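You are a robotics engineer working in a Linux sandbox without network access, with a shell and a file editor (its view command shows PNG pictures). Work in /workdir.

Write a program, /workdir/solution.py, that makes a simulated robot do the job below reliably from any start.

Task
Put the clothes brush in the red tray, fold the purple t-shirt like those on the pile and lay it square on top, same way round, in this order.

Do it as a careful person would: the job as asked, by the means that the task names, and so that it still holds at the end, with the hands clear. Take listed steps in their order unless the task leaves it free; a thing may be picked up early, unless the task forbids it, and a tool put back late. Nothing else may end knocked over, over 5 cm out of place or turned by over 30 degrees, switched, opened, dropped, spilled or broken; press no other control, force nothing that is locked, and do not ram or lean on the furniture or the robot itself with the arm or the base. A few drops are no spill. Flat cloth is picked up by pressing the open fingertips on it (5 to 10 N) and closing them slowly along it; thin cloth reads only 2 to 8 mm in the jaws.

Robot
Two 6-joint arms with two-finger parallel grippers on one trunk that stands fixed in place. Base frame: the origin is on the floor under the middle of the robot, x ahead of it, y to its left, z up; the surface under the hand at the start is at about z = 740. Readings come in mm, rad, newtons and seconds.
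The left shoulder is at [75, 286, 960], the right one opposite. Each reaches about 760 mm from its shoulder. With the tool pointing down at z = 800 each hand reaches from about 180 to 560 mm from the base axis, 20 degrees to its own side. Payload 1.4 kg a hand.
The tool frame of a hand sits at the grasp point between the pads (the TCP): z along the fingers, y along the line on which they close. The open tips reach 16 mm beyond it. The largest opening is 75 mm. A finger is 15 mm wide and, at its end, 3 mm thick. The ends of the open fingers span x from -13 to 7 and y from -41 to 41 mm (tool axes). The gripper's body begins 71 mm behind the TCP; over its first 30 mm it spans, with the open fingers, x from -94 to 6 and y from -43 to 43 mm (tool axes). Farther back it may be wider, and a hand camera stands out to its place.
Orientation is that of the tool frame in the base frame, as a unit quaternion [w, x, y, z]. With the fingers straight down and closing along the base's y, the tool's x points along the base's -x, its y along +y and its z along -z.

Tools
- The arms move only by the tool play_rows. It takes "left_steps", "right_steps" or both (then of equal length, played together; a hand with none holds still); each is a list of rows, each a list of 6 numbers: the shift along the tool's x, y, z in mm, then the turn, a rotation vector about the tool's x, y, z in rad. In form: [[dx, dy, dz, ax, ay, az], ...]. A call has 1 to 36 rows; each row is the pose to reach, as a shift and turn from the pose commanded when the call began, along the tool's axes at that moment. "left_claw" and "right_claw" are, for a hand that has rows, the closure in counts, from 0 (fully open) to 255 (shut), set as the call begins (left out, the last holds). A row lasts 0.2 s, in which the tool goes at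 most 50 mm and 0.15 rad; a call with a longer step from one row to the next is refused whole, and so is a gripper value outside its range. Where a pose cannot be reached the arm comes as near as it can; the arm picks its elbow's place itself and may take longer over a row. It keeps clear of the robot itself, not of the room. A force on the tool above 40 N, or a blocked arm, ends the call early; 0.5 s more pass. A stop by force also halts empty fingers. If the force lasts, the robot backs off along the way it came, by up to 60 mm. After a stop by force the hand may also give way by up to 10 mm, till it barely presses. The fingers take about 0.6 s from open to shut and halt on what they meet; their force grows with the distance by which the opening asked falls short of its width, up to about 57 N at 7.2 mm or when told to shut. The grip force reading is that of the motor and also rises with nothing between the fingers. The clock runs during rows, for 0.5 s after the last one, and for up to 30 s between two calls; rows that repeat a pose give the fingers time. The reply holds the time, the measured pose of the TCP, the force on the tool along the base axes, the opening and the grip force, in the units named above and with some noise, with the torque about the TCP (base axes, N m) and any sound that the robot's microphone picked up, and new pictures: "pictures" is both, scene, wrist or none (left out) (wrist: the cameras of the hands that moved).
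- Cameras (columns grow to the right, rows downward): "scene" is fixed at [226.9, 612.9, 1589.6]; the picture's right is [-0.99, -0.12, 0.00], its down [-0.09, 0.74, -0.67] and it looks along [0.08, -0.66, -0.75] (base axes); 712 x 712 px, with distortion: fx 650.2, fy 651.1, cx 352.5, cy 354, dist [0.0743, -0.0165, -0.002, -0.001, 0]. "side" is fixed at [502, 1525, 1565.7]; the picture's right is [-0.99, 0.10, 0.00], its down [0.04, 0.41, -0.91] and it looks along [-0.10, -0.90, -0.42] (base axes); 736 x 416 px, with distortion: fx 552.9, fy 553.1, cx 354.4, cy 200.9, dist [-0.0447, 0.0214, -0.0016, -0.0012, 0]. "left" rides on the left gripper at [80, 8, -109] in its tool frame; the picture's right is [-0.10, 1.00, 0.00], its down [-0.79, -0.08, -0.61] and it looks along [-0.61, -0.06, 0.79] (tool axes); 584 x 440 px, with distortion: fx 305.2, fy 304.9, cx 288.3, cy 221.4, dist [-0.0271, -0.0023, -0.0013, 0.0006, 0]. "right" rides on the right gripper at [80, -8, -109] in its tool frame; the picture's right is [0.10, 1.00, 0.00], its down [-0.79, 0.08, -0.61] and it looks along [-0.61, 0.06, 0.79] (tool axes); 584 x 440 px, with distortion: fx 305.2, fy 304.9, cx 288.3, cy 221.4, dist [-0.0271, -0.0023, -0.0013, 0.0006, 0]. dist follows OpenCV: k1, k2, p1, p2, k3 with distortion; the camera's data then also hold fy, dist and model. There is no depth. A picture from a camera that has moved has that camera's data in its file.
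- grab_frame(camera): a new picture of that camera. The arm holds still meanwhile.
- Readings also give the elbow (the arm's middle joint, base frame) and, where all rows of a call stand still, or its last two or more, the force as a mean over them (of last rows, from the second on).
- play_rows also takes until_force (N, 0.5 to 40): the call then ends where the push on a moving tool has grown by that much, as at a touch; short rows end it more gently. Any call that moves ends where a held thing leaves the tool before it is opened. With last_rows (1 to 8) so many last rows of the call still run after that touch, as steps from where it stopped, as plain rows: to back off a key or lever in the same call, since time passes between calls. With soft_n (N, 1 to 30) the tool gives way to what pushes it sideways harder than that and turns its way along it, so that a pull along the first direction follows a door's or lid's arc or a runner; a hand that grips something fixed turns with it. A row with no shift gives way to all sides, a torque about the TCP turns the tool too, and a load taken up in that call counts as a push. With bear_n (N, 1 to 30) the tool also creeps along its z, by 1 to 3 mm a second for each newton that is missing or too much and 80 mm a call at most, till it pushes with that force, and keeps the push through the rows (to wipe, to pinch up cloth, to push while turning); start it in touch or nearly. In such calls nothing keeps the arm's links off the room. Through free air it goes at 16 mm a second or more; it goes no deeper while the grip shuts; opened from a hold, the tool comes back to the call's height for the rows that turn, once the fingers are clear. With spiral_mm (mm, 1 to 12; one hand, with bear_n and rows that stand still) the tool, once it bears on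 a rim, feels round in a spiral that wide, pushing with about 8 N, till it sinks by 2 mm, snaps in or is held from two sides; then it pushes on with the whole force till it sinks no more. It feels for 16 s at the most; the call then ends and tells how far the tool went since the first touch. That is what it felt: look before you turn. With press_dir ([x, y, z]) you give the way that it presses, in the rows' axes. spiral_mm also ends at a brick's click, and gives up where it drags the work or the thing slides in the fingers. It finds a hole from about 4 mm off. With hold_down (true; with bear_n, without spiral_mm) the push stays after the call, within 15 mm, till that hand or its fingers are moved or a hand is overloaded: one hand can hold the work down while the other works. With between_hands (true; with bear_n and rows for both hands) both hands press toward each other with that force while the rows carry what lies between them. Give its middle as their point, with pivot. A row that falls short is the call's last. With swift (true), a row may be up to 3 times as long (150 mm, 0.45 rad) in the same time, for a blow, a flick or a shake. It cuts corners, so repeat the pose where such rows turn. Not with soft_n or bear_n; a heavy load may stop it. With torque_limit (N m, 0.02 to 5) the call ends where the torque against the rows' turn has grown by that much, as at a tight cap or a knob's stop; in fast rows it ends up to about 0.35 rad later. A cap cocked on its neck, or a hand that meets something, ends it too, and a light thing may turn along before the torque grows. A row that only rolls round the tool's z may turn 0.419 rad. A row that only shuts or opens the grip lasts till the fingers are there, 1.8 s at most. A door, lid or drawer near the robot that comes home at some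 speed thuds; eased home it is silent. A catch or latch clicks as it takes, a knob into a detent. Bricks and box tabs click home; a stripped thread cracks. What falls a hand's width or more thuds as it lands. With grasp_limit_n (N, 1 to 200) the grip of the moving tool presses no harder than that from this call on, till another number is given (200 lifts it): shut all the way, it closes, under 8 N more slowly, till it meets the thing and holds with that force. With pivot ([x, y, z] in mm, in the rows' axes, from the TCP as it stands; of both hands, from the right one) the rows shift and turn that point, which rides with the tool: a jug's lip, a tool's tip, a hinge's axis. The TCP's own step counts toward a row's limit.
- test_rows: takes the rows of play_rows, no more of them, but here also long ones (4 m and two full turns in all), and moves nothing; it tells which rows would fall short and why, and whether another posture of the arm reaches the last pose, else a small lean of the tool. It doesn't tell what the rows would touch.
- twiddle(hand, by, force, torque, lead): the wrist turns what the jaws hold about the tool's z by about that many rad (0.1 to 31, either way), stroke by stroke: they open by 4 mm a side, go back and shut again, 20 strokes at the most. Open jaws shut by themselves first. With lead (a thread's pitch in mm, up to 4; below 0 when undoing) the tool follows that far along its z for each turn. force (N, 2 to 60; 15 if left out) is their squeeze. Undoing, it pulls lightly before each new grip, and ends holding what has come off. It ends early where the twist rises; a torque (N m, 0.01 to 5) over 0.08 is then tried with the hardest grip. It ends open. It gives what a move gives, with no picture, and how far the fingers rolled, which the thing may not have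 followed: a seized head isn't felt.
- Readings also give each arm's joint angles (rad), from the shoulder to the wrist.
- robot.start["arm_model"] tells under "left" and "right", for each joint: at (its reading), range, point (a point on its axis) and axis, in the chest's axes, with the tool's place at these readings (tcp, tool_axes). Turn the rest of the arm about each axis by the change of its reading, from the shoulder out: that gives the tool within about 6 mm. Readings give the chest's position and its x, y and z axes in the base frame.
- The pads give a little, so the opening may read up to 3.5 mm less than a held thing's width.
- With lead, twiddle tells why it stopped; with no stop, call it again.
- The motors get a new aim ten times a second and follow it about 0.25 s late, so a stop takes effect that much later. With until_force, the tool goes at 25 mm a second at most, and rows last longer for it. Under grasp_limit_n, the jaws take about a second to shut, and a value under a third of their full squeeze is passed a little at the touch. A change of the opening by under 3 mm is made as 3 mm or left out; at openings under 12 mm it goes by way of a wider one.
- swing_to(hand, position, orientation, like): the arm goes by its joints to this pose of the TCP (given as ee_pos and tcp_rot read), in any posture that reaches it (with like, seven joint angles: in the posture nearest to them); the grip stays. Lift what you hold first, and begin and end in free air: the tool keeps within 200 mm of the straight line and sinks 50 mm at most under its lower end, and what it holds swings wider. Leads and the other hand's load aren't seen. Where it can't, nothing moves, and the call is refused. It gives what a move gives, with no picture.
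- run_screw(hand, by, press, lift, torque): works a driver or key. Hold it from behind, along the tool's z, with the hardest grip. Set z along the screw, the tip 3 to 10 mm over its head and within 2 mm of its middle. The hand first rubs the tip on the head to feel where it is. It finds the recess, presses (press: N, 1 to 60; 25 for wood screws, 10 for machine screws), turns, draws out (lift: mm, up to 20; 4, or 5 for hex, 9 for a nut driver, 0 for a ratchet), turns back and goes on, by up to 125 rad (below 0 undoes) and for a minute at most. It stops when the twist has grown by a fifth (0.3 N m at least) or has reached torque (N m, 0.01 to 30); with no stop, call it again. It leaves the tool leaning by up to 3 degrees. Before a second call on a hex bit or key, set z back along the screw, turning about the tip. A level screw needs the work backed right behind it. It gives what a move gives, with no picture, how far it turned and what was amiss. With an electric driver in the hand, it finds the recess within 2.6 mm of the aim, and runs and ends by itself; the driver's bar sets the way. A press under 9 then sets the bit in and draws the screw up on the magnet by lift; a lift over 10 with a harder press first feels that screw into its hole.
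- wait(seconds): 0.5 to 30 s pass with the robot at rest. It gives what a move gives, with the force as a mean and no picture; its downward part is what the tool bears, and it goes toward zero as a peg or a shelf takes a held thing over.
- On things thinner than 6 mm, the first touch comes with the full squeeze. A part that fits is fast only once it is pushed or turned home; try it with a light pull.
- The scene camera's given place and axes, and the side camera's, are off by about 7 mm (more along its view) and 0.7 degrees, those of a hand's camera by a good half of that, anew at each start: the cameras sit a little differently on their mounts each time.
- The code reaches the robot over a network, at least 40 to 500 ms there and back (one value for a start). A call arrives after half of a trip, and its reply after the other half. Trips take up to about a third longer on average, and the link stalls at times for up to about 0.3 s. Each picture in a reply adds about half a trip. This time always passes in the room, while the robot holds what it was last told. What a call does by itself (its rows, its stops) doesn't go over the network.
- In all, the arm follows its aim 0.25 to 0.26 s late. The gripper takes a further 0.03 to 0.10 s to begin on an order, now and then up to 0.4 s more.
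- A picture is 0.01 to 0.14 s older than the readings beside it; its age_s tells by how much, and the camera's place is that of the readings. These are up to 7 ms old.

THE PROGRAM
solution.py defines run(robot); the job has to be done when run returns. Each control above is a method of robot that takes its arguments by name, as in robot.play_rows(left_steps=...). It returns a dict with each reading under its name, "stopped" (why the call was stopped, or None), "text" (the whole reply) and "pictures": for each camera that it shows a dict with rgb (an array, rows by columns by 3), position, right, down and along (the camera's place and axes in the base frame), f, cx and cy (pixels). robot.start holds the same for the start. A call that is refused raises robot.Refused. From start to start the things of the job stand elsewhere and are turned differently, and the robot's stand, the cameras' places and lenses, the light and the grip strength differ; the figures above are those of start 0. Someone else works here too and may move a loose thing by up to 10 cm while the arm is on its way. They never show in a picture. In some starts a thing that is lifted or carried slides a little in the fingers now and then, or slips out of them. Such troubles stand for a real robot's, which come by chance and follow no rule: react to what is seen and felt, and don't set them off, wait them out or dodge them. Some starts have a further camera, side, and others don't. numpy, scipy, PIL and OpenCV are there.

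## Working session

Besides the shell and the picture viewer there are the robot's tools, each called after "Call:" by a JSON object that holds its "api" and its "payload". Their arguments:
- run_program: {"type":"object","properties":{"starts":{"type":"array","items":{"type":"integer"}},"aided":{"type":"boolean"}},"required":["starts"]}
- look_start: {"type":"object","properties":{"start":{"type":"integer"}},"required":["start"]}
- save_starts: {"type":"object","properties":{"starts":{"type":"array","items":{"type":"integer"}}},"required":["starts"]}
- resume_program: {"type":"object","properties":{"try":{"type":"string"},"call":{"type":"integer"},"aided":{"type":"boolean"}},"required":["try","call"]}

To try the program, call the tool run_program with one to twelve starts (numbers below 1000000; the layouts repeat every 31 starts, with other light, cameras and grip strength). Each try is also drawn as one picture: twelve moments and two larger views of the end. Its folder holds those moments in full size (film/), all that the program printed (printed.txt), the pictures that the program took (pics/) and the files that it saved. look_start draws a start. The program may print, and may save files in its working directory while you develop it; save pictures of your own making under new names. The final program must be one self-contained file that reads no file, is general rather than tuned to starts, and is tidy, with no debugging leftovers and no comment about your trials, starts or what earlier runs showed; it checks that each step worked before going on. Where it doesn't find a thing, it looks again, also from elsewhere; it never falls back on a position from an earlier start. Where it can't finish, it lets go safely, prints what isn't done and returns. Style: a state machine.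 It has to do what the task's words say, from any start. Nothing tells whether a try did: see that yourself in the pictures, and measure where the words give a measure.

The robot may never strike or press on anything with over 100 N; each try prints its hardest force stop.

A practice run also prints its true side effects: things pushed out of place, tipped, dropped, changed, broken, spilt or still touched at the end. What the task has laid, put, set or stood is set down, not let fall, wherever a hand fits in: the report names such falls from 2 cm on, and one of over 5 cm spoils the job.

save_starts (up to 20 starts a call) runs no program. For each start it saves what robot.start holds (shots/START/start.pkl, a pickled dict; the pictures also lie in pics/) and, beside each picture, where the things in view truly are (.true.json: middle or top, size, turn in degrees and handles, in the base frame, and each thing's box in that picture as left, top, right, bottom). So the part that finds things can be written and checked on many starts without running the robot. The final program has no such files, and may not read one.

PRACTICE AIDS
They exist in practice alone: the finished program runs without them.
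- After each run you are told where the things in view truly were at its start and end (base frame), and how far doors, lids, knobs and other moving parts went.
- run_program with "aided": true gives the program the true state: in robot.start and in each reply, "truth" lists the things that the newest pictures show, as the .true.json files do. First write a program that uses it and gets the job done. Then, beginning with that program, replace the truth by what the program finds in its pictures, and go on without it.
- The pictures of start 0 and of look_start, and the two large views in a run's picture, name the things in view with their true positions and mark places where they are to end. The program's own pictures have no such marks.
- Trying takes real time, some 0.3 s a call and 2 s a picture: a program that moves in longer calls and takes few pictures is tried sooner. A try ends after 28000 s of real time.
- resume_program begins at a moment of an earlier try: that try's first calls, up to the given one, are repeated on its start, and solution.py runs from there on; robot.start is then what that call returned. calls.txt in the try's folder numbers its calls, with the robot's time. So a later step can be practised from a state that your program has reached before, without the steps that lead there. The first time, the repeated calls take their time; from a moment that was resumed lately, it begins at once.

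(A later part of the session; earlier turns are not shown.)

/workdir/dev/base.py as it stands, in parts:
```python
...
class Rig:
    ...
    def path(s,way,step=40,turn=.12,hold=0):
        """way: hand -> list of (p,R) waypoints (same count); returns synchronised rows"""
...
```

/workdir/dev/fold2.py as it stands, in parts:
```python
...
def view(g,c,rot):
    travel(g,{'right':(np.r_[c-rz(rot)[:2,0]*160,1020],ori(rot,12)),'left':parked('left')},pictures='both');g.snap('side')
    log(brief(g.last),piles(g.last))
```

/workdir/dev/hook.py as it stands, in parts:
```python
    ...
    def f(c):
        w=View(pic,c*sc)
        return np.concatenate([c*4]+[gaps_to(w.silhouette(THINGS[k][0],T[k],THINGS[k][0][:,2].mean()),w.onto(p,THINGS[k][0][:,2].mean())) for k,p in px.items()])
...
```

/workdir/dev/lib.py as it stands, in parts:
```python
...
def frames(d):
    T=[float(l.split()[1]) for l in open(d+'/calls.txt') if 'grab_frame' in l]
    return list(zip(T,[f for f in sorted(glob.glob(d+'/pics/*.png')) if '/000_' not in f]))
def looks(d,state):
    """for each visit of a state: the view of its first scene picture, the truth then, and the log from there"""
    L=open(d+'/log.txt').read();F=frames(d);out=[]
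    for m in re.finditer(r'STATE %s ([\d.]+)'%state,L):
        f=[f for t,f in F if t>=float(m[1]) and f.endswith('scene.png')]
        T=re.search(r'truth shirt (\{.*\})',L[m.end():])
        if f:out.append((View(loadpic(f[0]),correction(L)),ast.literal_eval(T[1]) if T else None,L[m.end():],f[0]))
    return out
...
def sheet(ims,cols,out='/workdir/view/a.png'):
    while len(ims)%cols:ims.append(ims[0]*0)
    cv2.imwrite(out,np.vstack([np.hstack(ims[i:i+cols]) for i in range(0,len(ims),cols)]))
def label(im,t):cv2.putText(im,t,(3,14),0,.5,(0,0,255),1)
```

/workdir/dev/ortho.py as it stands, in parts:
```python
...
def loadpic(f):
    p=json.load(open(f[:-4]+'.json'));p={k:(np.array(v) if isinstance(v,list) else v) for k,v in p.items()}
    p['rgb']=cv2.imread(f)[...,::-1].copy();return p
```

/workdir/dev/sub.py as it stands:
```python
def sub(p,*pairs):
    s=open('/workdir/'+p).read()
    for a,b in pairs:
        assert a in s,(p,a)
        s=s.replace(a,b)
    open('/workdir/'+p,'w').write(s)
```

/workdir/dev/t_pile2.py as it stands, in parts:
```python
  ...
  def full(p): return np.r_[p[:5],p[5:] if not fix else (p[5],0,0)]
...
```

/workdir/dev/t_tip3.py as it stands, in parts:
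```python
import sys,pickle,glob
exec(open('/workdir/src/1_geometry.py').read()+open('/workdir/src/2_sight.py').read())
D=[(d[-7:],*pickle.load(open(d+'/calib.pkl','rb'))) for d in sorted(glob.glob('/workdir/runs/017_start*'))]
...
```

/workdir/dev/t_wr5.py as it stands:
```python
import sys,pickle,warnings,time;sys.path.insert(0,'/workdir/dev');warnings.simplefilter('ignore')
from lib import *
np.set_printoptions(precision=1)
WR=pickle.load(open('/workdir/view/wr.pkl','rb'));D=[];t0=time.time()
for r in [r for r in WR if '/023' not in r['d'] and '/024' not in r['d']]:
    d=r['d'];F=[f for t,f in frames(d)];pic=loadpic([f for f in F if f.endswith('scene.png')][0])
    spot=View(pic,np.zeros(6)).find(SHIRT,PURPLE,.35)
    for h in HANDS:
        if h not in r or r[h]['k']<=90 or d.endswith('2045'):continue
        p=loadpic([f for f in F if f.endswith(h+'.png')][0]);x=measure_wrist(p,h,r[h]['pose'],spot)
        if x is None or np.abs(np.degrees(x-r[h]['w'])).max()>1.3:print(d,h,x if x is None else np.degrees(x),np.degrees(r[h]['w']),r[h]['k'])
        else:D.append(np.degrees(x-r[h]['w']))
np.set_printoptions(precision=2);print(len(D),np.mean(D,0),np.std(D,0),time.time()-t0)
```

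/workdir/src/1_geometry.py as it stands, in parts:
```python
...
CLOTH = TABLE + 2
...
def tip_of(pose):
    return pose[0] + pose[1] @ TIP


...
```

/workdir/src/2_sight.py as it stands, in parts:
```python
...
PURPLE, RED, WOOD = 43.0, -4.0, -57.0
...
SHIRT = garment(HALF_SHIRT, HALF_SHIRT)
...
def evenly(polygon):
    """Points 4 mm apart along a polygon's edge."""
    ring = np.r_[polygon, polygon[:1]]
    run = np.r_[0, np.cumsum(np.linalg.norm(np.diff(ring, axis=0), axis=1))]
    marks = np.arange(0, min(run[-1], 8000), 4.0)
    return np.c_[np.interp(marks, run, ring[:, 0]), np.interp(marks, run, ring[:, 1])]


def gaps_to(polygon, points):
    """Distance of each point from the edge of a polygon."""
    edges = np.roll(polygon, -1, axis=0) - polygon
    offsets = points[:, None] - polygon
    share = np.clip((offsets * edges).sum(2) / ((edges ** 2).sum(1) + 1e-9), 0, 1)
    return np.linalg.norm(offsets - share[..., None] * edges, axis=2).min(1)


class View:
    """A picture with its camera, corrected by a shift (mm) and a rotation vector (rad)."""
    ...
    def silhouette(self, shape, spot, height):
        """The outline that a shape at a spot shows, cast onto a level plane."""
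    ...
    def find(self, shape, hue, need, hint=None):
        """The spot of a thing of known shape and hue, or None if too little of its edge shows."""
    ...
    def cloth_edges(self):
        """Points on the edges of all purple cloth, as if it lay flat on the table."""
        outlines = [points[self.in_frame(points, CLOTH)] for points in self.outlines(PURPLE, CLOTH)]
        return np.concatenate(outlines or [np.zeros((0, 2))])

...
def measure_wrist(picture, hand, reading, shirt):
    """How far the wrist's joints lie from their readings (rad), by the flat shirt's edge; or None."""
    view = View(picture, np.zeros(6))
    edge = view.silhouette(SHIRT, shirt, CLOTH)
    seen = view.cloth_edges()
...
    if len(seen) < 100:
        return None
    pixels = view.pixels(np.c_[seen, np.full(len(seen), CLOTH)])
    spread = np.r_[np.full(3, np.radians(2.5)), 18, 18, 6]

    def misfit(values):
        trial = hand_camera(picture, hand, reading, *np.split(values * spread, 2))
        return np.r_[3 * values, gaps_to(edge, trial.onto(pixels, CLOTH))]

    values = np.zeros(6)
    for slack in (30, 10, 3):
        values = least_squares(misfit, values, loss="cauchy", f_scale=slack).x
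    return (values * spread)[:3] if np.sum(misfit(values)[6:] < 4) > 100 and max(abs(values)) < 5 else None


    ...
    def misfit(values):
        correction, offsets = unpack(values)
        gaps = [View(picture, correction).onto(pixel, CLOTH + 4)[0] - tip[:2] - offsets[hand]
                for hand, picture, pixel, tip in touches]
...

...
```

View /workdir/view/a.png

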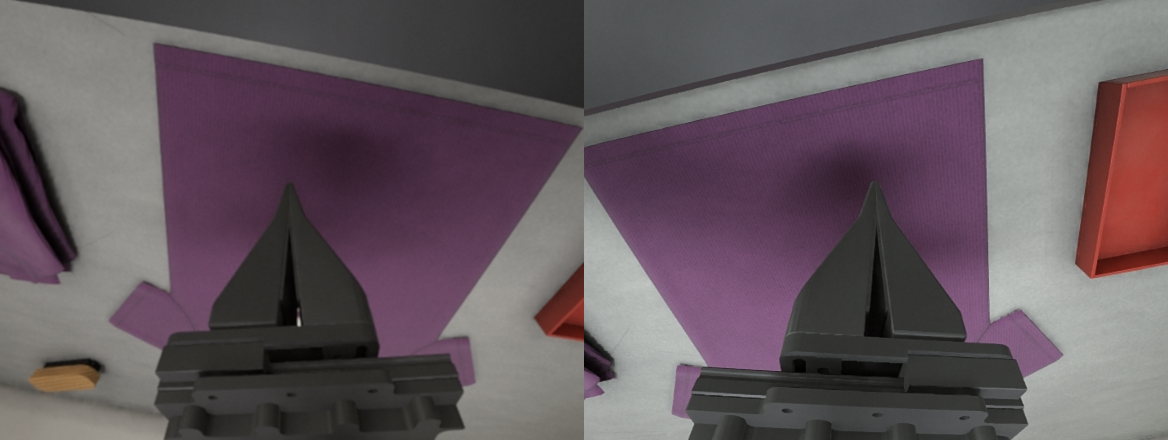

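```bash
cd /workdir; python3 - <<'E'
import sys;sys.path.insert(0,'/workdir/dev')
from sub import sub
sub('src/2_sight.py',('''    seen = seen[gaps_to(edge, seen) < 90][::2]
    if len(seen) < 100:
        return None
    pixels = view.pixels(np.c_[seen, np.full(len(seen), CLOTH)])
''','''    if len(seen) < 200:
        return None
    pixels = view.pixels(np.c_[seen, np.full(len(seen), CLOTH)])
    aside, below = (pixels - view.pixels(tip_of(reading))).T / picture["f"]
    beside_gripper = below < np.minimum(1.3 * abs(aside) - 0.06, 0.45)
    pixels = pixels[beside_gripper & (gaps_to(edge, seen) < 90)][::2]
    if len(pixels) < 80:
        return None
'''),("np.sum(misfit(values)[6:] < 4) > 100 and max(abs(values)) < 5","np.mean(misfit(values)[6:] < 3) > 0.6 and max(abs(values)) < 5"))
E
python3 dev/t_wr5.py;  python3 dev/t_err5.py 1
```

```text
/workdir/runs/025_start2043 left None [-0.4  2.6  3.9] 165
/workdir/runs/026_start2051 left None [0.5 4.5 5.7] 160
/workdir/runs/027_start2061 right None [ 3.4 -1.9 -3.2] 168
/workdir/runs/027_start2063 right None [ 5.6 -2.5  0.2] 152
/workdir/runs/028_start2065 left None [-3.5 -0.6  1. ] 161
/workdir/runs/028_start2069 right None [ 3.3 -0.4  1.1] 172
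/workdir/runs/028_start2070 right None [ 3.9 -1.6 -1.6] 165
/workdir/runs/028_start2071 right [-2.8 -2.6 -2.1] [-2.4 -6.7 -1.3] 117
/workdir/runs/029_start2074 left None [-0.5  2.3  4. ] 166
83 [ 0.1  -0.   -0.05] [0.14 0.4  0.41] 15.410873651504517
/workdir/runs/025_start2043 left 0 none
/workdir/runs/025_start2045 right 0 none
/workdir/runs/027_start2061 right 0 none
/workdir/runs/027_start2063 right 0 none
/workdir/runs/028_start2065 left 0 none
/workdir/runs/028_start2069 right 0 none
/workdir/runs/028_start2070 right 0 none
/workdir/runs/029_start2074 left 0 none
dw left [0. 0. 0.] [0. 0. 0.] [0. 0. 0.]
dw right [0. 0. 0.] [0. 0. 0.] [0. 0. 0.]
far left [-0.89 -0.36  0.17 -1.06] [1.45 1.74 2.41 1.92] [6.8  7.88 8.97 4.62]
far right [-2.36 -1.87 -1.38 -0.99] [3.46 2.31 1.89 3.14] [16.59  8.83  8.14 15.5 ]
mid left [ 0.51  1.04  1.57 -1.06] [1.17 1.66 2.45 1.92] [5.01 6.1  7.18 4.62]
mid right [-1.39 -0.9  -0.41 -0.99] [1.49 1.06 2.22 3.14] [ 8.01  3.78  7.5  15.5 ]
near left [-0.45  0.08  0.61 -1.06] [1.17 1.18 1.81 1.92] [3.51 4.96 6.42 4.62]
near right [-1.78 -1.29 -0.8  -0.99] [1.53 1.23 2.37 3.14] [ 8.41  3.87  7.9  15.5 ]
new brush [0.28 2.54] [2.24 3.15] [4.43 9.45]
new hem [0.72 0.82] [1.93 2.58] [4.66 6.83]
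new neck [-0.07  1.13] [1.38 1.93] [3.68 6.26]
new pile [0.84 1.58] [1.93 2.47] [6.   6.19]
off left [-0.23  0.7 ] [0.77 0.99] [2.12 3.93]
off right [ 0.18 -0.69] [0.76 0.85] [1.72 2.89]
old brush [-0.16  1.3 ] [2.83 4.6 ] [ 6.6  12.26]
old hem [-0.24 -0.43] [2.41 4.84] [ 6.22 12.3 ]
old neck [-0.88  0.51] [2.27 3.1 ] [5.45 6.21]
old pile [0.14 0.18] [2.2  4.65] [ 4.48 12.42]
```

```bash
cd /workdir; cat > /tmp/t.py <<'E'
import sys,pickle,warnings,time;sys.path.insert(0,'/workdir/dev');warnings.simplefilter('ignore')
from lib import *
WR={r['d'][-4:]:r for r in pickle.load(open('/workdir/view/wr.pkl','rb'))};ims=[]
for n,h in (('2043','left'),('2063','right'),('2065','left'),('2071','right'),('2069','right'),('2074','left')):
    r=WR[n];F=[f for t,f in frames(r['d'])];pic=loadpic([f for f in F if f.endswith('scene.png')][0]);shirt=View(pic,np.zeros(6)).find(SHIRT,PURPLE,.35)
    picture=loadpic([f for f in F if f.endswith(h+'.png')][0]);reading=r[h]['pose']
    view = View(picture, np.zeros(6));edge = view.silhouette(SHIRT, shirt, CLOTH);seen = view.cloth_edges()
    pixels = view.pixels(np.c_[seen, np.full(len(seen), CLOTH)])
    aside, below = (pixels - view.pixels(tip_of(reading))).T / picture["f"]
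    ok = (below < np.minimum(1.3 * abs(aside) - 0.06, 0.45))& (gaps_to(edge, seen) < 90)
    im=picture['rgb'][...,::-1].copy()
    for p,k in zip(pixels,ok):cv2.circle(im,tuple(p.astype(int)),1,(0,255,0) if k else (0,0,255),-1)
    for p in view.pixels(np.c_[evenly(edge),np.full(len(evenly(edge)),CLOTH)]):cv2.circle(im,tuple(p.astype(int)),0,(255,255,0),-1)
    label(im,f'{n} {ok[::2].sum()}');ims.append(im)
sheet(ims,3)
E
python3 /tmp/t.py
```

```text
(no output)
```

View /workdir/view/a.png

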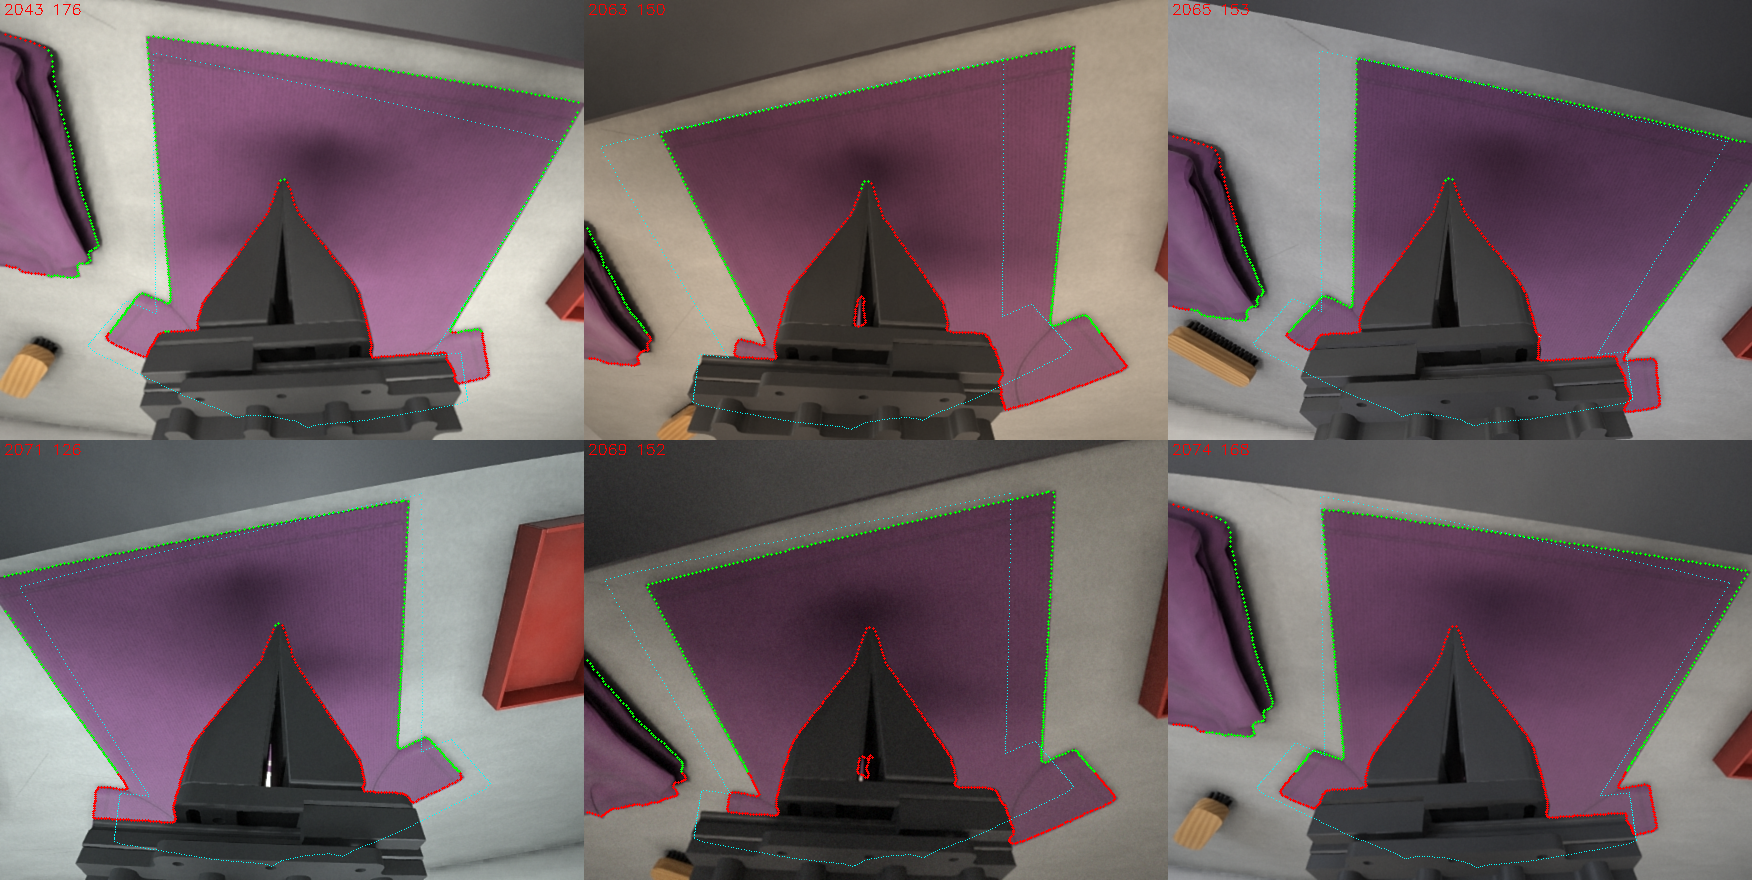

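```bash
cd /workdir; ls; wc -l src/*.py; cat src/1_geometry.py
```

```text
__pycache__
dev
pics
runs
shots
solution.py
src
start0
view
  165 src/1_geometry.py
  301 src/2_sight.py
  181 src/3_motion.py
   56 src/4_brush.py
  124 src/5_cloth.py
  425 src/6_job.py
 1252 total
"""Put the brush in the tray, fold the t-shirt and lay it square on the pile.

Lengths are in mm and angles in degrees, in the robot's base frame.
A pose is (position, rotation matrix) of a TCP; a spot is (x, y, heading) on the table.
"""
import itertools
import re
from collections import Counter

import cv2
import numpy as np
from scipy.optimize import least_squares
from scipy.spatial import cKDTree
from scipy.spatial.transform import Rotation

HANDS = ("left", "right")
SIDE = {"left": 1, "right": -1}
ARM_BASE = {"left": np.array([60.0, 300.0]), "right": np.array([60.0, -300.0])}
DOWN = np.diag([-1.0, 1.0, -1.0])
UP = np.array([0.0, 0.0, 1.0])
TIP = np.array([0.0, 0.0, 16.0])
WRIST = np.array([-44.1, 0.0, -166.4])
WRIST_LINK = 73.9
HAND_CAMERA = np.array([80.0, 0.0, -109.0])
HAND_BODY = np.array([(x, y, z) for x in (6.0, -44, -94) for y in (-43, 0, 43) for z in (-71, -101)])

TABLE = 740.0
CLOTH = TABLE + 2
BRUSH_TOP = TABLE + 34
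TRAY_FLOOR = TABLE + 4
PILE_TOP = TABLE + 41
PILE_LENGTH, PILE_WIDTH = 244.0, 215.0


class Trouble(Exception):
    """A step did not go as it should."""


# ---------------------------------------------------------------- geometry

def turn(axis, angle):
    c, s = np.cos(np.radians(angle)), np.sin(np.radians(angle))
    return np.array({"x": [[1, 0, 0], [0, c, -s], [0, s, c]],
                     "y": [[c, 0, s], [0, 1, 0], [-s, 0, c]],
                     "z": [[c, -s, 0], [s, c, 0], [0, 0, 1]]}[axis])


def facing(heading, lean=0.0, roll=0.0):
    """Fingers down and closing across the heading, leaning ahead and rolled to the left."""
    return turn("z", heading) @ turn("x", roll) @ turn("y", -lean) @ DOWN


def bearing(vector):
    return float(np.degrees(np.arctan2(vector[1], vector[0])))


def azimuth(hand, point):
    return bearing(np.asarray(point)[:2] - ARM_BASE[hand])


def nearest_axis(heading, wanted):
    """Of a line's two headings, the one nearer to the wanted heading."""
    return wanted + (heading - wanted + 90) % 180 - 90


def at(spot, ahead=0.0, left=0.0):
    return spot[:2] + turn("z", spot[2])[:2, :2] @ [ahead, left]


def local(spot, points):
    return (np.asarray(points)[..., :2] - spot[:2]) @ turn("z", spot[2])[:2, :2]


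def apart(a, b):
    return float(np.hypot(a[0] - b[0], a[1] - b[1]))


def tip_of(pose):
    return pose[0] + pose[1] @ TIP


def tips_at(point, height, rotation):
    """The pose with the finger ends over a point and their lowest edge at a height."""
    return np.r_[point[:2], height + 7 * abs(rotation[2, 0])] - rotation @ TIP, rotation


def moved(pose, shift):
    return pose[0] + shift, pose[1]


def posture(hand, pose):
    """The arm at a pose: its leeway, and the places of its joints from the base to the wrist."""
    position, rotation = pose
    fingers = rotation[:, 2]
    wrist = position + rotation @ WRIST
    outward, across, _ = turn("z", azimuth(hand, wrist)).T
    link = fingers - across * (fingers @ across)
    link /= np.linalg.norm(link)
    root = np.r_[ARM_BASE[hand], 960] + 20 * outward
    line = wrist - WRIST_LINK * link - root
    upper, fore, span = 264.0, 252.2, np.linalg.norm(line)
    elbow = np.arccos(np.clip((upper ** 2 + fore ** 2 - span ** 2) / (2 * upper * fore), -1, 1))
    rise = np.arctan2(line[2], line @ outward) + np.arccos(
        np.clip((upper ** 2 + span ** 2 - fore ** 2) / (2 * upper * span), -1, 1))
    shoulder, bend = np.pi / 2 - rise, elbow - 0.2402
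    pitch = rise + bend - np.pi - np.arctan2(link[2], link @ outward)
    sway = np.arcsin(np.clip(fingers @ across, -1, 1))
    hinge = np.cross(link, across)
    twist = np.arctan2(np.cross(hinge, rotation[:, 0]) @ fingers, -hinge @ rotation[:, 0])
    limits = (2.059 - shoulder, shoulder + 1.536, bend - 0.035, 3.054 - bend,
              1.536 - abs(pitch), 1.536 - abs(sway), 2.059 - abs(twist))
    joints = [root - 100 * UP, root, root + upper * (np.cos(rise) * outward + np.sin(rise) * UP),
              root + line, wrist]
    return min((upper + fore - span) / 3, np.degrees(min(limits))), joints


def wrist_axes(hand, pose):
    """The axes of the wrist's three joints at a pose, as columns."""
    fingers = pose[1][:, 2]
    across = turn("z", azimuth(hand, pose[0] + pose[1] @ WRIST))[:, 1]
    hinge = np.cross(fingers, across)
    return np.c_[across, hinge / np.linalg.norm(hinge), fingers]


def wrist_levers(hand, pose):
    """How the finger ends move with each of the wrist's three joints, as columns."""
    axes = wrist_axes(hand, pose)
    reach = pose[1] @ (TIP - WRIST)
    return np.cross(axes.T, [reach + WRIST_LINK * np.cross(axes[:, 0], axes[:, 1]), reach, reach]).T


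def tip_error(hand, pose, wrist_error):
    """How far the finger ends lie from their reading, given how far the wrist's joints do.

    An arm reads true with its fingers down, straight ahead of its base.
    """
    ahead = np.r_[ARM_BASE[hand] + (400, 0), TABLE], DOWN
    return (wrist_levers(hand, pose) - wrist_levers(hand, ahead)) @ (wrist_error * (0.95, 0.75, 1))


def leeway(hand, pose, lifts=(0,)):
    """How far a pose lies inside the arm's range: degrees to a joint limit or spare reach / 3."""
    return min(posture(hand, moved(pose, lift * UP))[0] for lift in lifts)


def sight_clearance(eye, targets, hand, pose):
    """How far the lines of sight to the targets pass from the arm and the hand's body."""
    joints = posture(hand, pose)[1]
    links = np.concatenate([np.linspace(a, b, 7) for a, b in zip(joints, joints[1:])])
    body = pose[0] + np.r_[HAND_BODY, [HAND_CAMERA, (40, 0, -115)]] @ pose[1].T
    lines = np.atleast_2d(targets) - eye
    lines /= np.linalg.norm(lines, axis=1, keepdims=True)
    gaps = [np.linalg.norm(np.cross(points[:, None] - eye, lines), axis=2).min(0) for points in (links, body)]
    return np.minimum(gaps[0] - 55, gaps[1] - 25)


def over_pile(pile, points, margin):
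    return np.all(abs(local(pile, points)) < np.array([PILE_LENGTH, PILE_WIDTH]) / 2 + margin, axis=-1)


def hand_clear(pose, pile):
    """Whether the hand's body and camera stay off the table and the pile."""
    points = pose[0] + np.r_[HAND_BODY, [HAND_CAMERA]] @ pose[1].T
    points[-1, 2] -= 16
    return bool(np.all(points[:, 2] > np.where(over_pile(pile, points, 20), PILE_TOP + 10, TABLE + 16)))
```

```bash
cd /workdir; cat src/2_sight.py
```

```text
# ---------------------------------------------------------------- sight

PURPLE, RED, WOOD = 43.0, -4.0, -57.0
WORK_AREA = np.array([[150.0, -780.0], [900.0, 640.0]])


def prism(length, width, corner, heights):
    """Vertices of an upright block with rounded corners."""
    ring = [np.array([np.sign(c) * (length / 2 - corner), np.sign(s) * (width / 2 - corner)])
            + corner * np.array([c, s])
            for c, s in ((np.cos(a), np.sin(a)) for a in np.radians(np.arange(11.25, 360, 22.5)))]
    return np.array([[*point, z] for z in heights for point in ring])


BRUSH = prism(130, 44, 20, (TABLE + 15, BRUSH_TOP + 1))
TRAY = prism(190, 110, 0, (TABLE, TABLE + 28))
PILE = prism(227, 201, 38, (TABLE + 8, PILE_TOP - 3)) @ turn("z", 1.5) + (-1.6, -0.7, 0)
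STACK = prism(234, 210, 34, (TABLE + 8, PILE_TOP + 28))
FINGERS = np.array([(x, side * y, z) for xs, y, z in (((6, -6), 2, 16), ((7, -34), 11, -29))
                    for x in xs for side in (1, -1)], float)
NECK = 484.0
HALF_SHIRT = [(0, 182), (293, 183), (279, 219), (378, 280), (388, 273), (460, 146),
              (490, 74), (502, 59), (488, 38), (NECK, 0)]
STRIP_WIDTH = 180.0
HALF_STRIP = [(0, STRIP_WIDTH / 2 - 4), (470, STRIP_WIDTH / 2 + 4)] + HALF_SHIRT[-4:]


def garment(left, right):
    """A flat outline from its two halves, each given from the hem to the neck."""
    return np.array([(u, v, CLOTH) for u, v in left] + [(u, -v, CLOTH) for u, v in right[-2::-1]])


SHIRT = garment(HALF_SHIRT, HALF_SHIRT)
ONE_SIDE_FOLDED = {1: garment(HALF_STRIP, HALF_SHIRT), -1: garment(HALF_SHIRT, HALF_STRIP)}
STRIP = garment(HALF_STRIP, HALF_STRIP)


def evenly(polygon):
    """Points 4 mm apart along a polygon's edge."""
    ring = np.r_[polygon, polygon[:1]]
    run = np.r_[0, np.cumsum(np.linalg.norm(np.diff(ring, axis=0), axis=1))]
    marks = np.arange(0, min(run[-1], 8000), 4.0)
    return np.c_[np.interp(marks, run, ring[:, 0]), np.interp(marks, run, ring[:, 1])]


def gaps_to(polygon, points):
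    """Distance of each point from the edge of a polygon."""
    edges = np.roll(polygon, -1, axis=0) - polygon
    offsets = points[:, None] - polygon
    share = np.clip((offsets * edges).sum(2) / ((edges ** 2).sum(1) + 1e-9), 0, 1)
    return np.linalg.norm(offsets - share[..., None] * edges, axis=2).min(1)


class View:
    """A picture with its camera, corrected by a shift (mm) and a rotation vector (rad)."""

    def __init__(self, picture, correction):
        self.picture = picture
        self.eye = np.asarray(picture["position"]) + correction[:3]
        self.axes = Rotation.from_rotvec(correction[3:]).apply(
            np.array([picture["right"], picture["down"], picture["along"]]))
        self.lens = np.array([[picture["f"], 0, picture["cx"]],
                              [0, picture.get("fy", picture["f"]), picture["cy"]], [0, 0, 1.0]])
        self.distortion = np.asarray(picture.get("dist", np.zeros(5)), float)
        self.tint = None

    def pixels(self, points):
        seen = (np.reshape(points, (-1, 3)) - self.eye) @ self.axes.T
        flat = cv2.projectPoints(seen, np.zeros(3), np.zeros(3), self.lens, self.distortion)[0]
        return flat.reshape(*np.shape(points)[:-1], 2)

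    def onto(self, pixels, height):
        """Where the rays through these pixels meet a level plane."""
        flat = cv2.undistortPoints(np.reshape(pixels, (-1, 1, 2)).astype(float),
                                   self.lens, self.distortion)[:, 0]
        rays = np.c_[flat, np.ones(len(flat))] @ self.axes
        return self.eye[:2] + rays[:, :2] * (height - self.eye[2]) / np.minimum(rays[:, 2:], -1e-3)

    def sample(self, layer, points):
        where = self.pixels(points).astype(np.float32)
        return cv2.remap(layer, where[..., 0], where[..., 1], cv2.INTER_LINEAR)

    def strength(self, hue):
        """How strongly each pixel has this hue, taking the table's colour as grey."""
        if self.tint is None:
            light = np.log(cv2.GaussianBlur(self.picture["rgb"].astype(np.float32), (0, 0), 0.7) + 6)
            light[..., ::2] -= light[..., 1:2]
            grid = np.stack(np.meshgrid(np.arange(200, 800, 15.0), np.arange(-650, 550, 15.0), TABLE), -1)
            table = self.sample(light, grid[:, :, 0]).reshape(-1, 3)
            table = table[table[:, 1] > 1]
            grey = np.median(table[table[:, 1] > np.median(table[:, 1])], axis=0)
            self.tint = (light - grey)[..., ::2]
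        axes = turn("z", hue)[:2, :2].astype(np.float32)
        along, aside = np.moveaxis(self.tint @ axes, -1, 0)
        return along * (abs(aside) < 0.4 * along)

    def outlines(self, hue, height):
        """The outlines of this hue in the work area, as points 4 mm apart at a height."""
        mask = (self.strength(hue) > 0.22).astype(np.uint8)
        mask = cv2.morphologyEx(mask, cv2.MORPH_OPEN, np.ones((3, 3), np.uint8))
        mask = cv2.resize(mask, None, fx=2, fy=2, interpolation=cv2.INTER_NEAREST)
        found = []
        for contour in cv2.findContours(mask, cv2.RETR_EXTERNAL, cv2.CHAIN_APPROX_NONE)[0]:
            if len(contour) < 100:
                continue
            points = self.onto(contour[:, 0] / 2 - 0.25, height)
            points = cv2.blur(np.r_[points[-4:], points, points[:4]], (1, 9))[4:-4]
            middle = points.mean(0)
            if np.all(middle > WORK_AREA[0]) and np.all(middle < WORK_AREA[1]):
                found.append(evenly(points))
        return found

    def silhouette(self, shape, spot, height):
        """The outline that a shape at a spot shows, cast onto a level plane."""
        points = shape @ turn("z", spot[2]).T + [spot[0], spot[1], 0]
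        scale = (self.eye[2] - height) / (self.eye[2] - points[:, 2:])
        cast = self.eye[:2] + (points[:, :2] - self.eye[:2]) * scale
        if np.ptp(shape[:, 2]) == 0:
            return cast
        return cast[cv2.convexHull(cast.astype(np.float32), returnPoints=False)[:, 0]]

    def in_frame(self, points, height):
        where = self.pixels(np.c_[points, np.full(len(points), height)])
        return np.all((where > 3) & (where < np.array(self.picture["rgb"].shape[1::-1]) - 4), axis=1)

    def match(self, shape, outline, height, guess):
        """Fit a shape to an outline; gives the spot and the share of its edge that bears it out."""
        spot = np.asarray(guess, float)
        soft = not any(shape is crisp for crisp in (BRUSH, TRAY, SHIRT))
        for slack in (15.0, 7.0 if soft and shape is not PILE else 3.0):
            spot = spot + least_squares(
                lambda step: gaps_to(self.silhouette(shape, spot + step, height), outline), np.zeros(3),
                loss="cauchy", f_scale=slack, xtol=1e-2, ftol=1e-3, max_nfev=25).x
        edge = evenly(self.silhouette(shape, spot, height))
        shown = edge[self.in_frame(edge, height)]
        met = cKDTree(outline).query(shown)[0] < (12 if soft else 7)
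        return spot, met.sum() / max(len(shown), 0.55 * len(edge))

    def find(self, shape, hue, need, hint=None):
        """The spot of a thing of known shape and hue, or None if too little of its edge shows."""
        height = shape[:, 2].mean()
        full = cv2.contourArea(cv2.convexHull(shape[:, :2].astype(np.float32)))
        best = None
        for outline in self.outlines(hue, height):
            moments = cv2.moments(outline.astype(np.float32))
            guesses = [] if hint is None or cKDTree(outline).query(hint[:2])[0] > 250 else [hint]
            whole = self.in_frame(outline, height)
            if 0.3 * full < moments["m00"] < 2.2 * full:
                middle = np.array([moments["m10"], moments["m01"]]) / moments["m00"]
                heading = bearing((moments["mu20"] - moments["mu02"], 2 * moments["mu11"])) / 2
                guess = np.r_[middle - 0.8 * shape[:, :2].mean(0), 0 if hue == PURPLE else heading]
                guesses.append(guess)
                if not whole.all():
                    guesses.append(guess + np.r_[0.5 * (outline[~whole].mean(0) - middle), 0])
            for guess in guesses if whole.sum() > 20 else ():
                spot, share = self.match(shape, outline[whole], height, guess)
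                if share > need:
                    best, need = spot, share
        return best

    def cloth_edges(self):
        """Points on the edges of all purple cloth, as if it lay flat on the table."""
        outlines = [points[self.in_frame(points, CLOTH)] for points in self.outlines(PURPLE, CLOTH)]
        return np.concatenate(outlines or [np.zeros((0, 2))])

    def measure_open_side(self, shirt, side):
        """The shirt's spot from the collar and the side that still lies flat."""
        edge = self.cloth_edges()
        near = gaps_to(self.silhouette(SHIRT, shirt, CLOTH), edge) < 40
        edge = edge[near & (side * local(shirt, edge)[:, 1] > -30)]
        if len(edge) < 100:
            return shirt
        spot = self.match(SHIRT, edge, CLOTH, shirt)[0]
        return np.r_[at(shirt, 0, local(shirt, spot)[1]), spot[2]]

    def measure_strip(self, strip):
        """The folded strip's spot and mean width, from its two flanks and its two ends."""
        edge = self.cloth_edges()
        half_thickness = 4 + np.clip(local(strip, edge)[:, :1], 0, NECK) / 60
        u, v = local(strip, edge + (self.eye[:2] - edge) * half_thickness / (self.eye[2] - CLOTH)).T
        flanks = []
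        for side in (1, -1):
            flank = abs(side * v - STRIP_WIDTH / 2) < 36
            bands = {mark: side * v[flank & (abs(u - mark) < 15)] for mark in range(35, 440, 25)}
            marks = [(mark, side * np.percentile(band, 25)) for mark, band in bands.items() if len(band) > 3]
            if len(marks) < 5:
                return strip, STRIP_WIDTH
            flanks.append(np.polyfit(*np.transpose(marks), 1))
        slope, aside = np.mean(flanks, axis=0)
        ends = [u[(abs(u - end) < 25) & (abs(v) < half)] - end for end, half in ((0, 70), (NECK, 30))]
        ahead = np.mean([np.median(end) for end in ends if len(end) > 8] or [0])
        return (np.r_[at(strip, ahead, aside), strip[2] + bearing((1, slope))],
                np.polyval(flanks[0] - flanks[1], NECK / 2))

    def overhang(self, shape, spot):
        """How far purple cloth shows beyond a shape at a spot."""
        height = shape[:, 2].mean()
        edge = self.silhouette(shape, spot, height).astype(np.float32)
        return max((-cv2.pointPolygonTest(edge, (float(x), float(y)), True)
                    for outline in self.outlines(PURPLE, height) for x, y in outline), default=np.inf)

    def shows_shift(self, earlier, shape, hue, spot):
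        """Whether the thing's hue shows near its spot where an earlier view had none."""
        height, ticks = shape[:, 2].mean(), np.arange(-260.0, 261.0, 4)
        middle = at(spot, *shape[:, :2].mean(0))
        grid = np.stack(np.meshgrid(middle[0] + ticks, middle[1] + ticks, height), -1)[:, :, 0]
        before = cv2.dilate(earlier.sample(earlier.strength(hue), grid), np.ones((5, 5), np.uint8))
        new = (self.sample(self.strength(hue), grid) > 0.3) & (before < 0.2)
        points = grid[cv2.erode(new.astype(np.uint8), np.ones((2, 2), np.uint8)) > 0][:, :2]
        edge = self.silhouette(shape, spot, height).astype(np.float32)
        outside = [-cv2.pointPolygonTest(edge, (float(x), float(y)), True) for x, y in points]
        return sum(6 < gap < 110 for gap in outside) > 12

    def find_fingertips(self, pose):
        """The pixel of the shut fingers' end in front of the shirt, or None."""
        tip, search, size = tip_of(pose), 38, 17
        sight = (tip - self.eye) / np.linalg.norm(tip - self.eye)
        across = np.cross(sight, UP) / np.linalg.norm(np.cross(sight, UP))
        plane = np.array([across, np.cross(sight, across)])
        ticks = np.arange(-search - size, search + size + 1.0)
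        purple = self.sample(self.strength(PURPLE), tip + np.stack(np.meshgrid(ticks, ticks), -1) @ plane)
        wedge = np.zeros((2 * size + 1,) * 2, np.float32)
        corners = (FINGERS - TIP) @ pose[1].T @ plane.T + size
        cv2.fillConvexPoly(wedge, cv2.convexHull(np.round(corners * 16).astype(np.int32)), 1.0, shift=4)
        if np.mean(purple > 0.3) < 0.2:
            return None
        cover = np.clip((0.9 - purple / np.median(purple[purple > 0.3])) / 0.35, 0, 1).astype(np.float32)
        misfit = cv2.matchTemplate(cover, cv2.GaussianBlur(wedge, (0, 0), 1.5), cv2.TM_SQDIFF) / wedge.size
        least, _, where, _ = cv2.minMaxLoc(misfit)
        return self.pixels(tip + (np.array(where) - search) @ plane) if least < 0.04 else None


def hand_camera(picture, hand, reading, wrist_error, offset):
    """The view of a hand's camera, from where it truly is when the arm reads this pose."""
    rotation = wrist_axes(hand, reading) @ wrist_error
    swing = np.cross(rotation, picture["position"] - tip_of(reading))
    return View(picture, np.r_[tip_error(hand, reading, wrist_error) + offset + swing, rotation])


def measure_wrist(picture, hand, reading, shirt):
    """How far the wrist's joints lie from their readings (rad), by the flat shirt's edge; or None."""
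    view = View(picture, np.zeros(6))
    edge = view.silhouette(SHIRT, shirt, CLOTH)
    seen = view.cloth_edges()
    if len(seen) < 200:
        return None
    pixels = view.pixels(np.c_[seen, np.full(len(seen), CLOTH)])
    aside, below = (pixels - view.pixels(tip_of(reading))).T / picture["f"]
    beside_gripper = below < np.minimum(1.3 * abs(aside) - 0.06, 0.45)
    pixels = pixels[beside_gripper & (gaps_to(edge, seen) < 90)][::2]
    if len(pixels) < 80:
        return None
    spread = np.r_[np.full(3, np.radians(2.5)), 18, 18, 6]

    def misfit(values):
        trial = hand_camera(picture, hand, reading, *np.split(values * spread, 2))
        return np.r_[3 * values, gaps_to(edge, trial.onto(pixels, CLOTH))]

    values = np.zeros(6)
    for slack in (30, 10, 3):
        values = least_squares(misfit, values, loss="cauchy", f_scale=slack).x
    return (values * spread)[:3] if np.mean(misfit(values)[6:] < 3) > 0.6 and max(abs(values)) < 5 else None


def showing_pose(hand, point, eye):
    """A pose with the fingertips on the cloth, turned so that the camera sees them."""
    def merit(option):
        pose = option[0]
        return min(sight_clearance(eye, tip_of(pose), hand, pose)[0], 45) - option[1]

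    options = [(tips_at(point, CLOTH, facing(azimuth(hand, point) + swing, lean, roll)),
                0.3 * (abs(lean) + abs(roll)) + 0.03 * abs(swing))
               for swing, lean, roll in itertools.product((-60, -30, 0, 30, 60), (-15, 0, 15, 30), (-24, -12, 0, 12, 24))]
    return max((option for option in options if leeway(hand, option[0], (-15, 80)) > 6
                and (option[0][0] + option[0][1] @ HAND_CAMERA)[0] > 200), key=merit)[0]


def hem_viewpoint(hand, shirt):
    """A pose from which the hand's camera sees the whole hem and both flanks of the flat shirt."""
    poses = [tips_at(at(shirt, 40, SIDE[hand] * v), TABLE + 140, facing(SIDE[hand] * 17, -10))
             for v in range(-60, 100, 12)]
    return next((pose for pose in poses if leeway(hand, pose) > 4), poses[-1])


def reconcile(touches):
    """The camera's correction and each hand's level offset that best explain where fingertips were seen."""
    spread = np.r_[np.full(3, 6.0), np.full(3, np.radians(0.45)), np.full(4, 1.5)]

    def unpack(values):
        values = values * spread
        return values[:6], dict(zip(HANDS, values[6:].reshape(2, 2)))

    def misfit(values):
        correction, offsets = unpack(values)
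        gaps = [View(picture, correction).onto(pixel, CLOTH + 4)[0] - tip[:2] - offsets[hand]
                for hand, picture, pixel, tip in touches]
        return np.r_[values, np.ravel(gaps) / 1.5]

    return unpack(least_squares(misfit, np.zeros(10), loss="soft_l1", f_scale=2).x)
```

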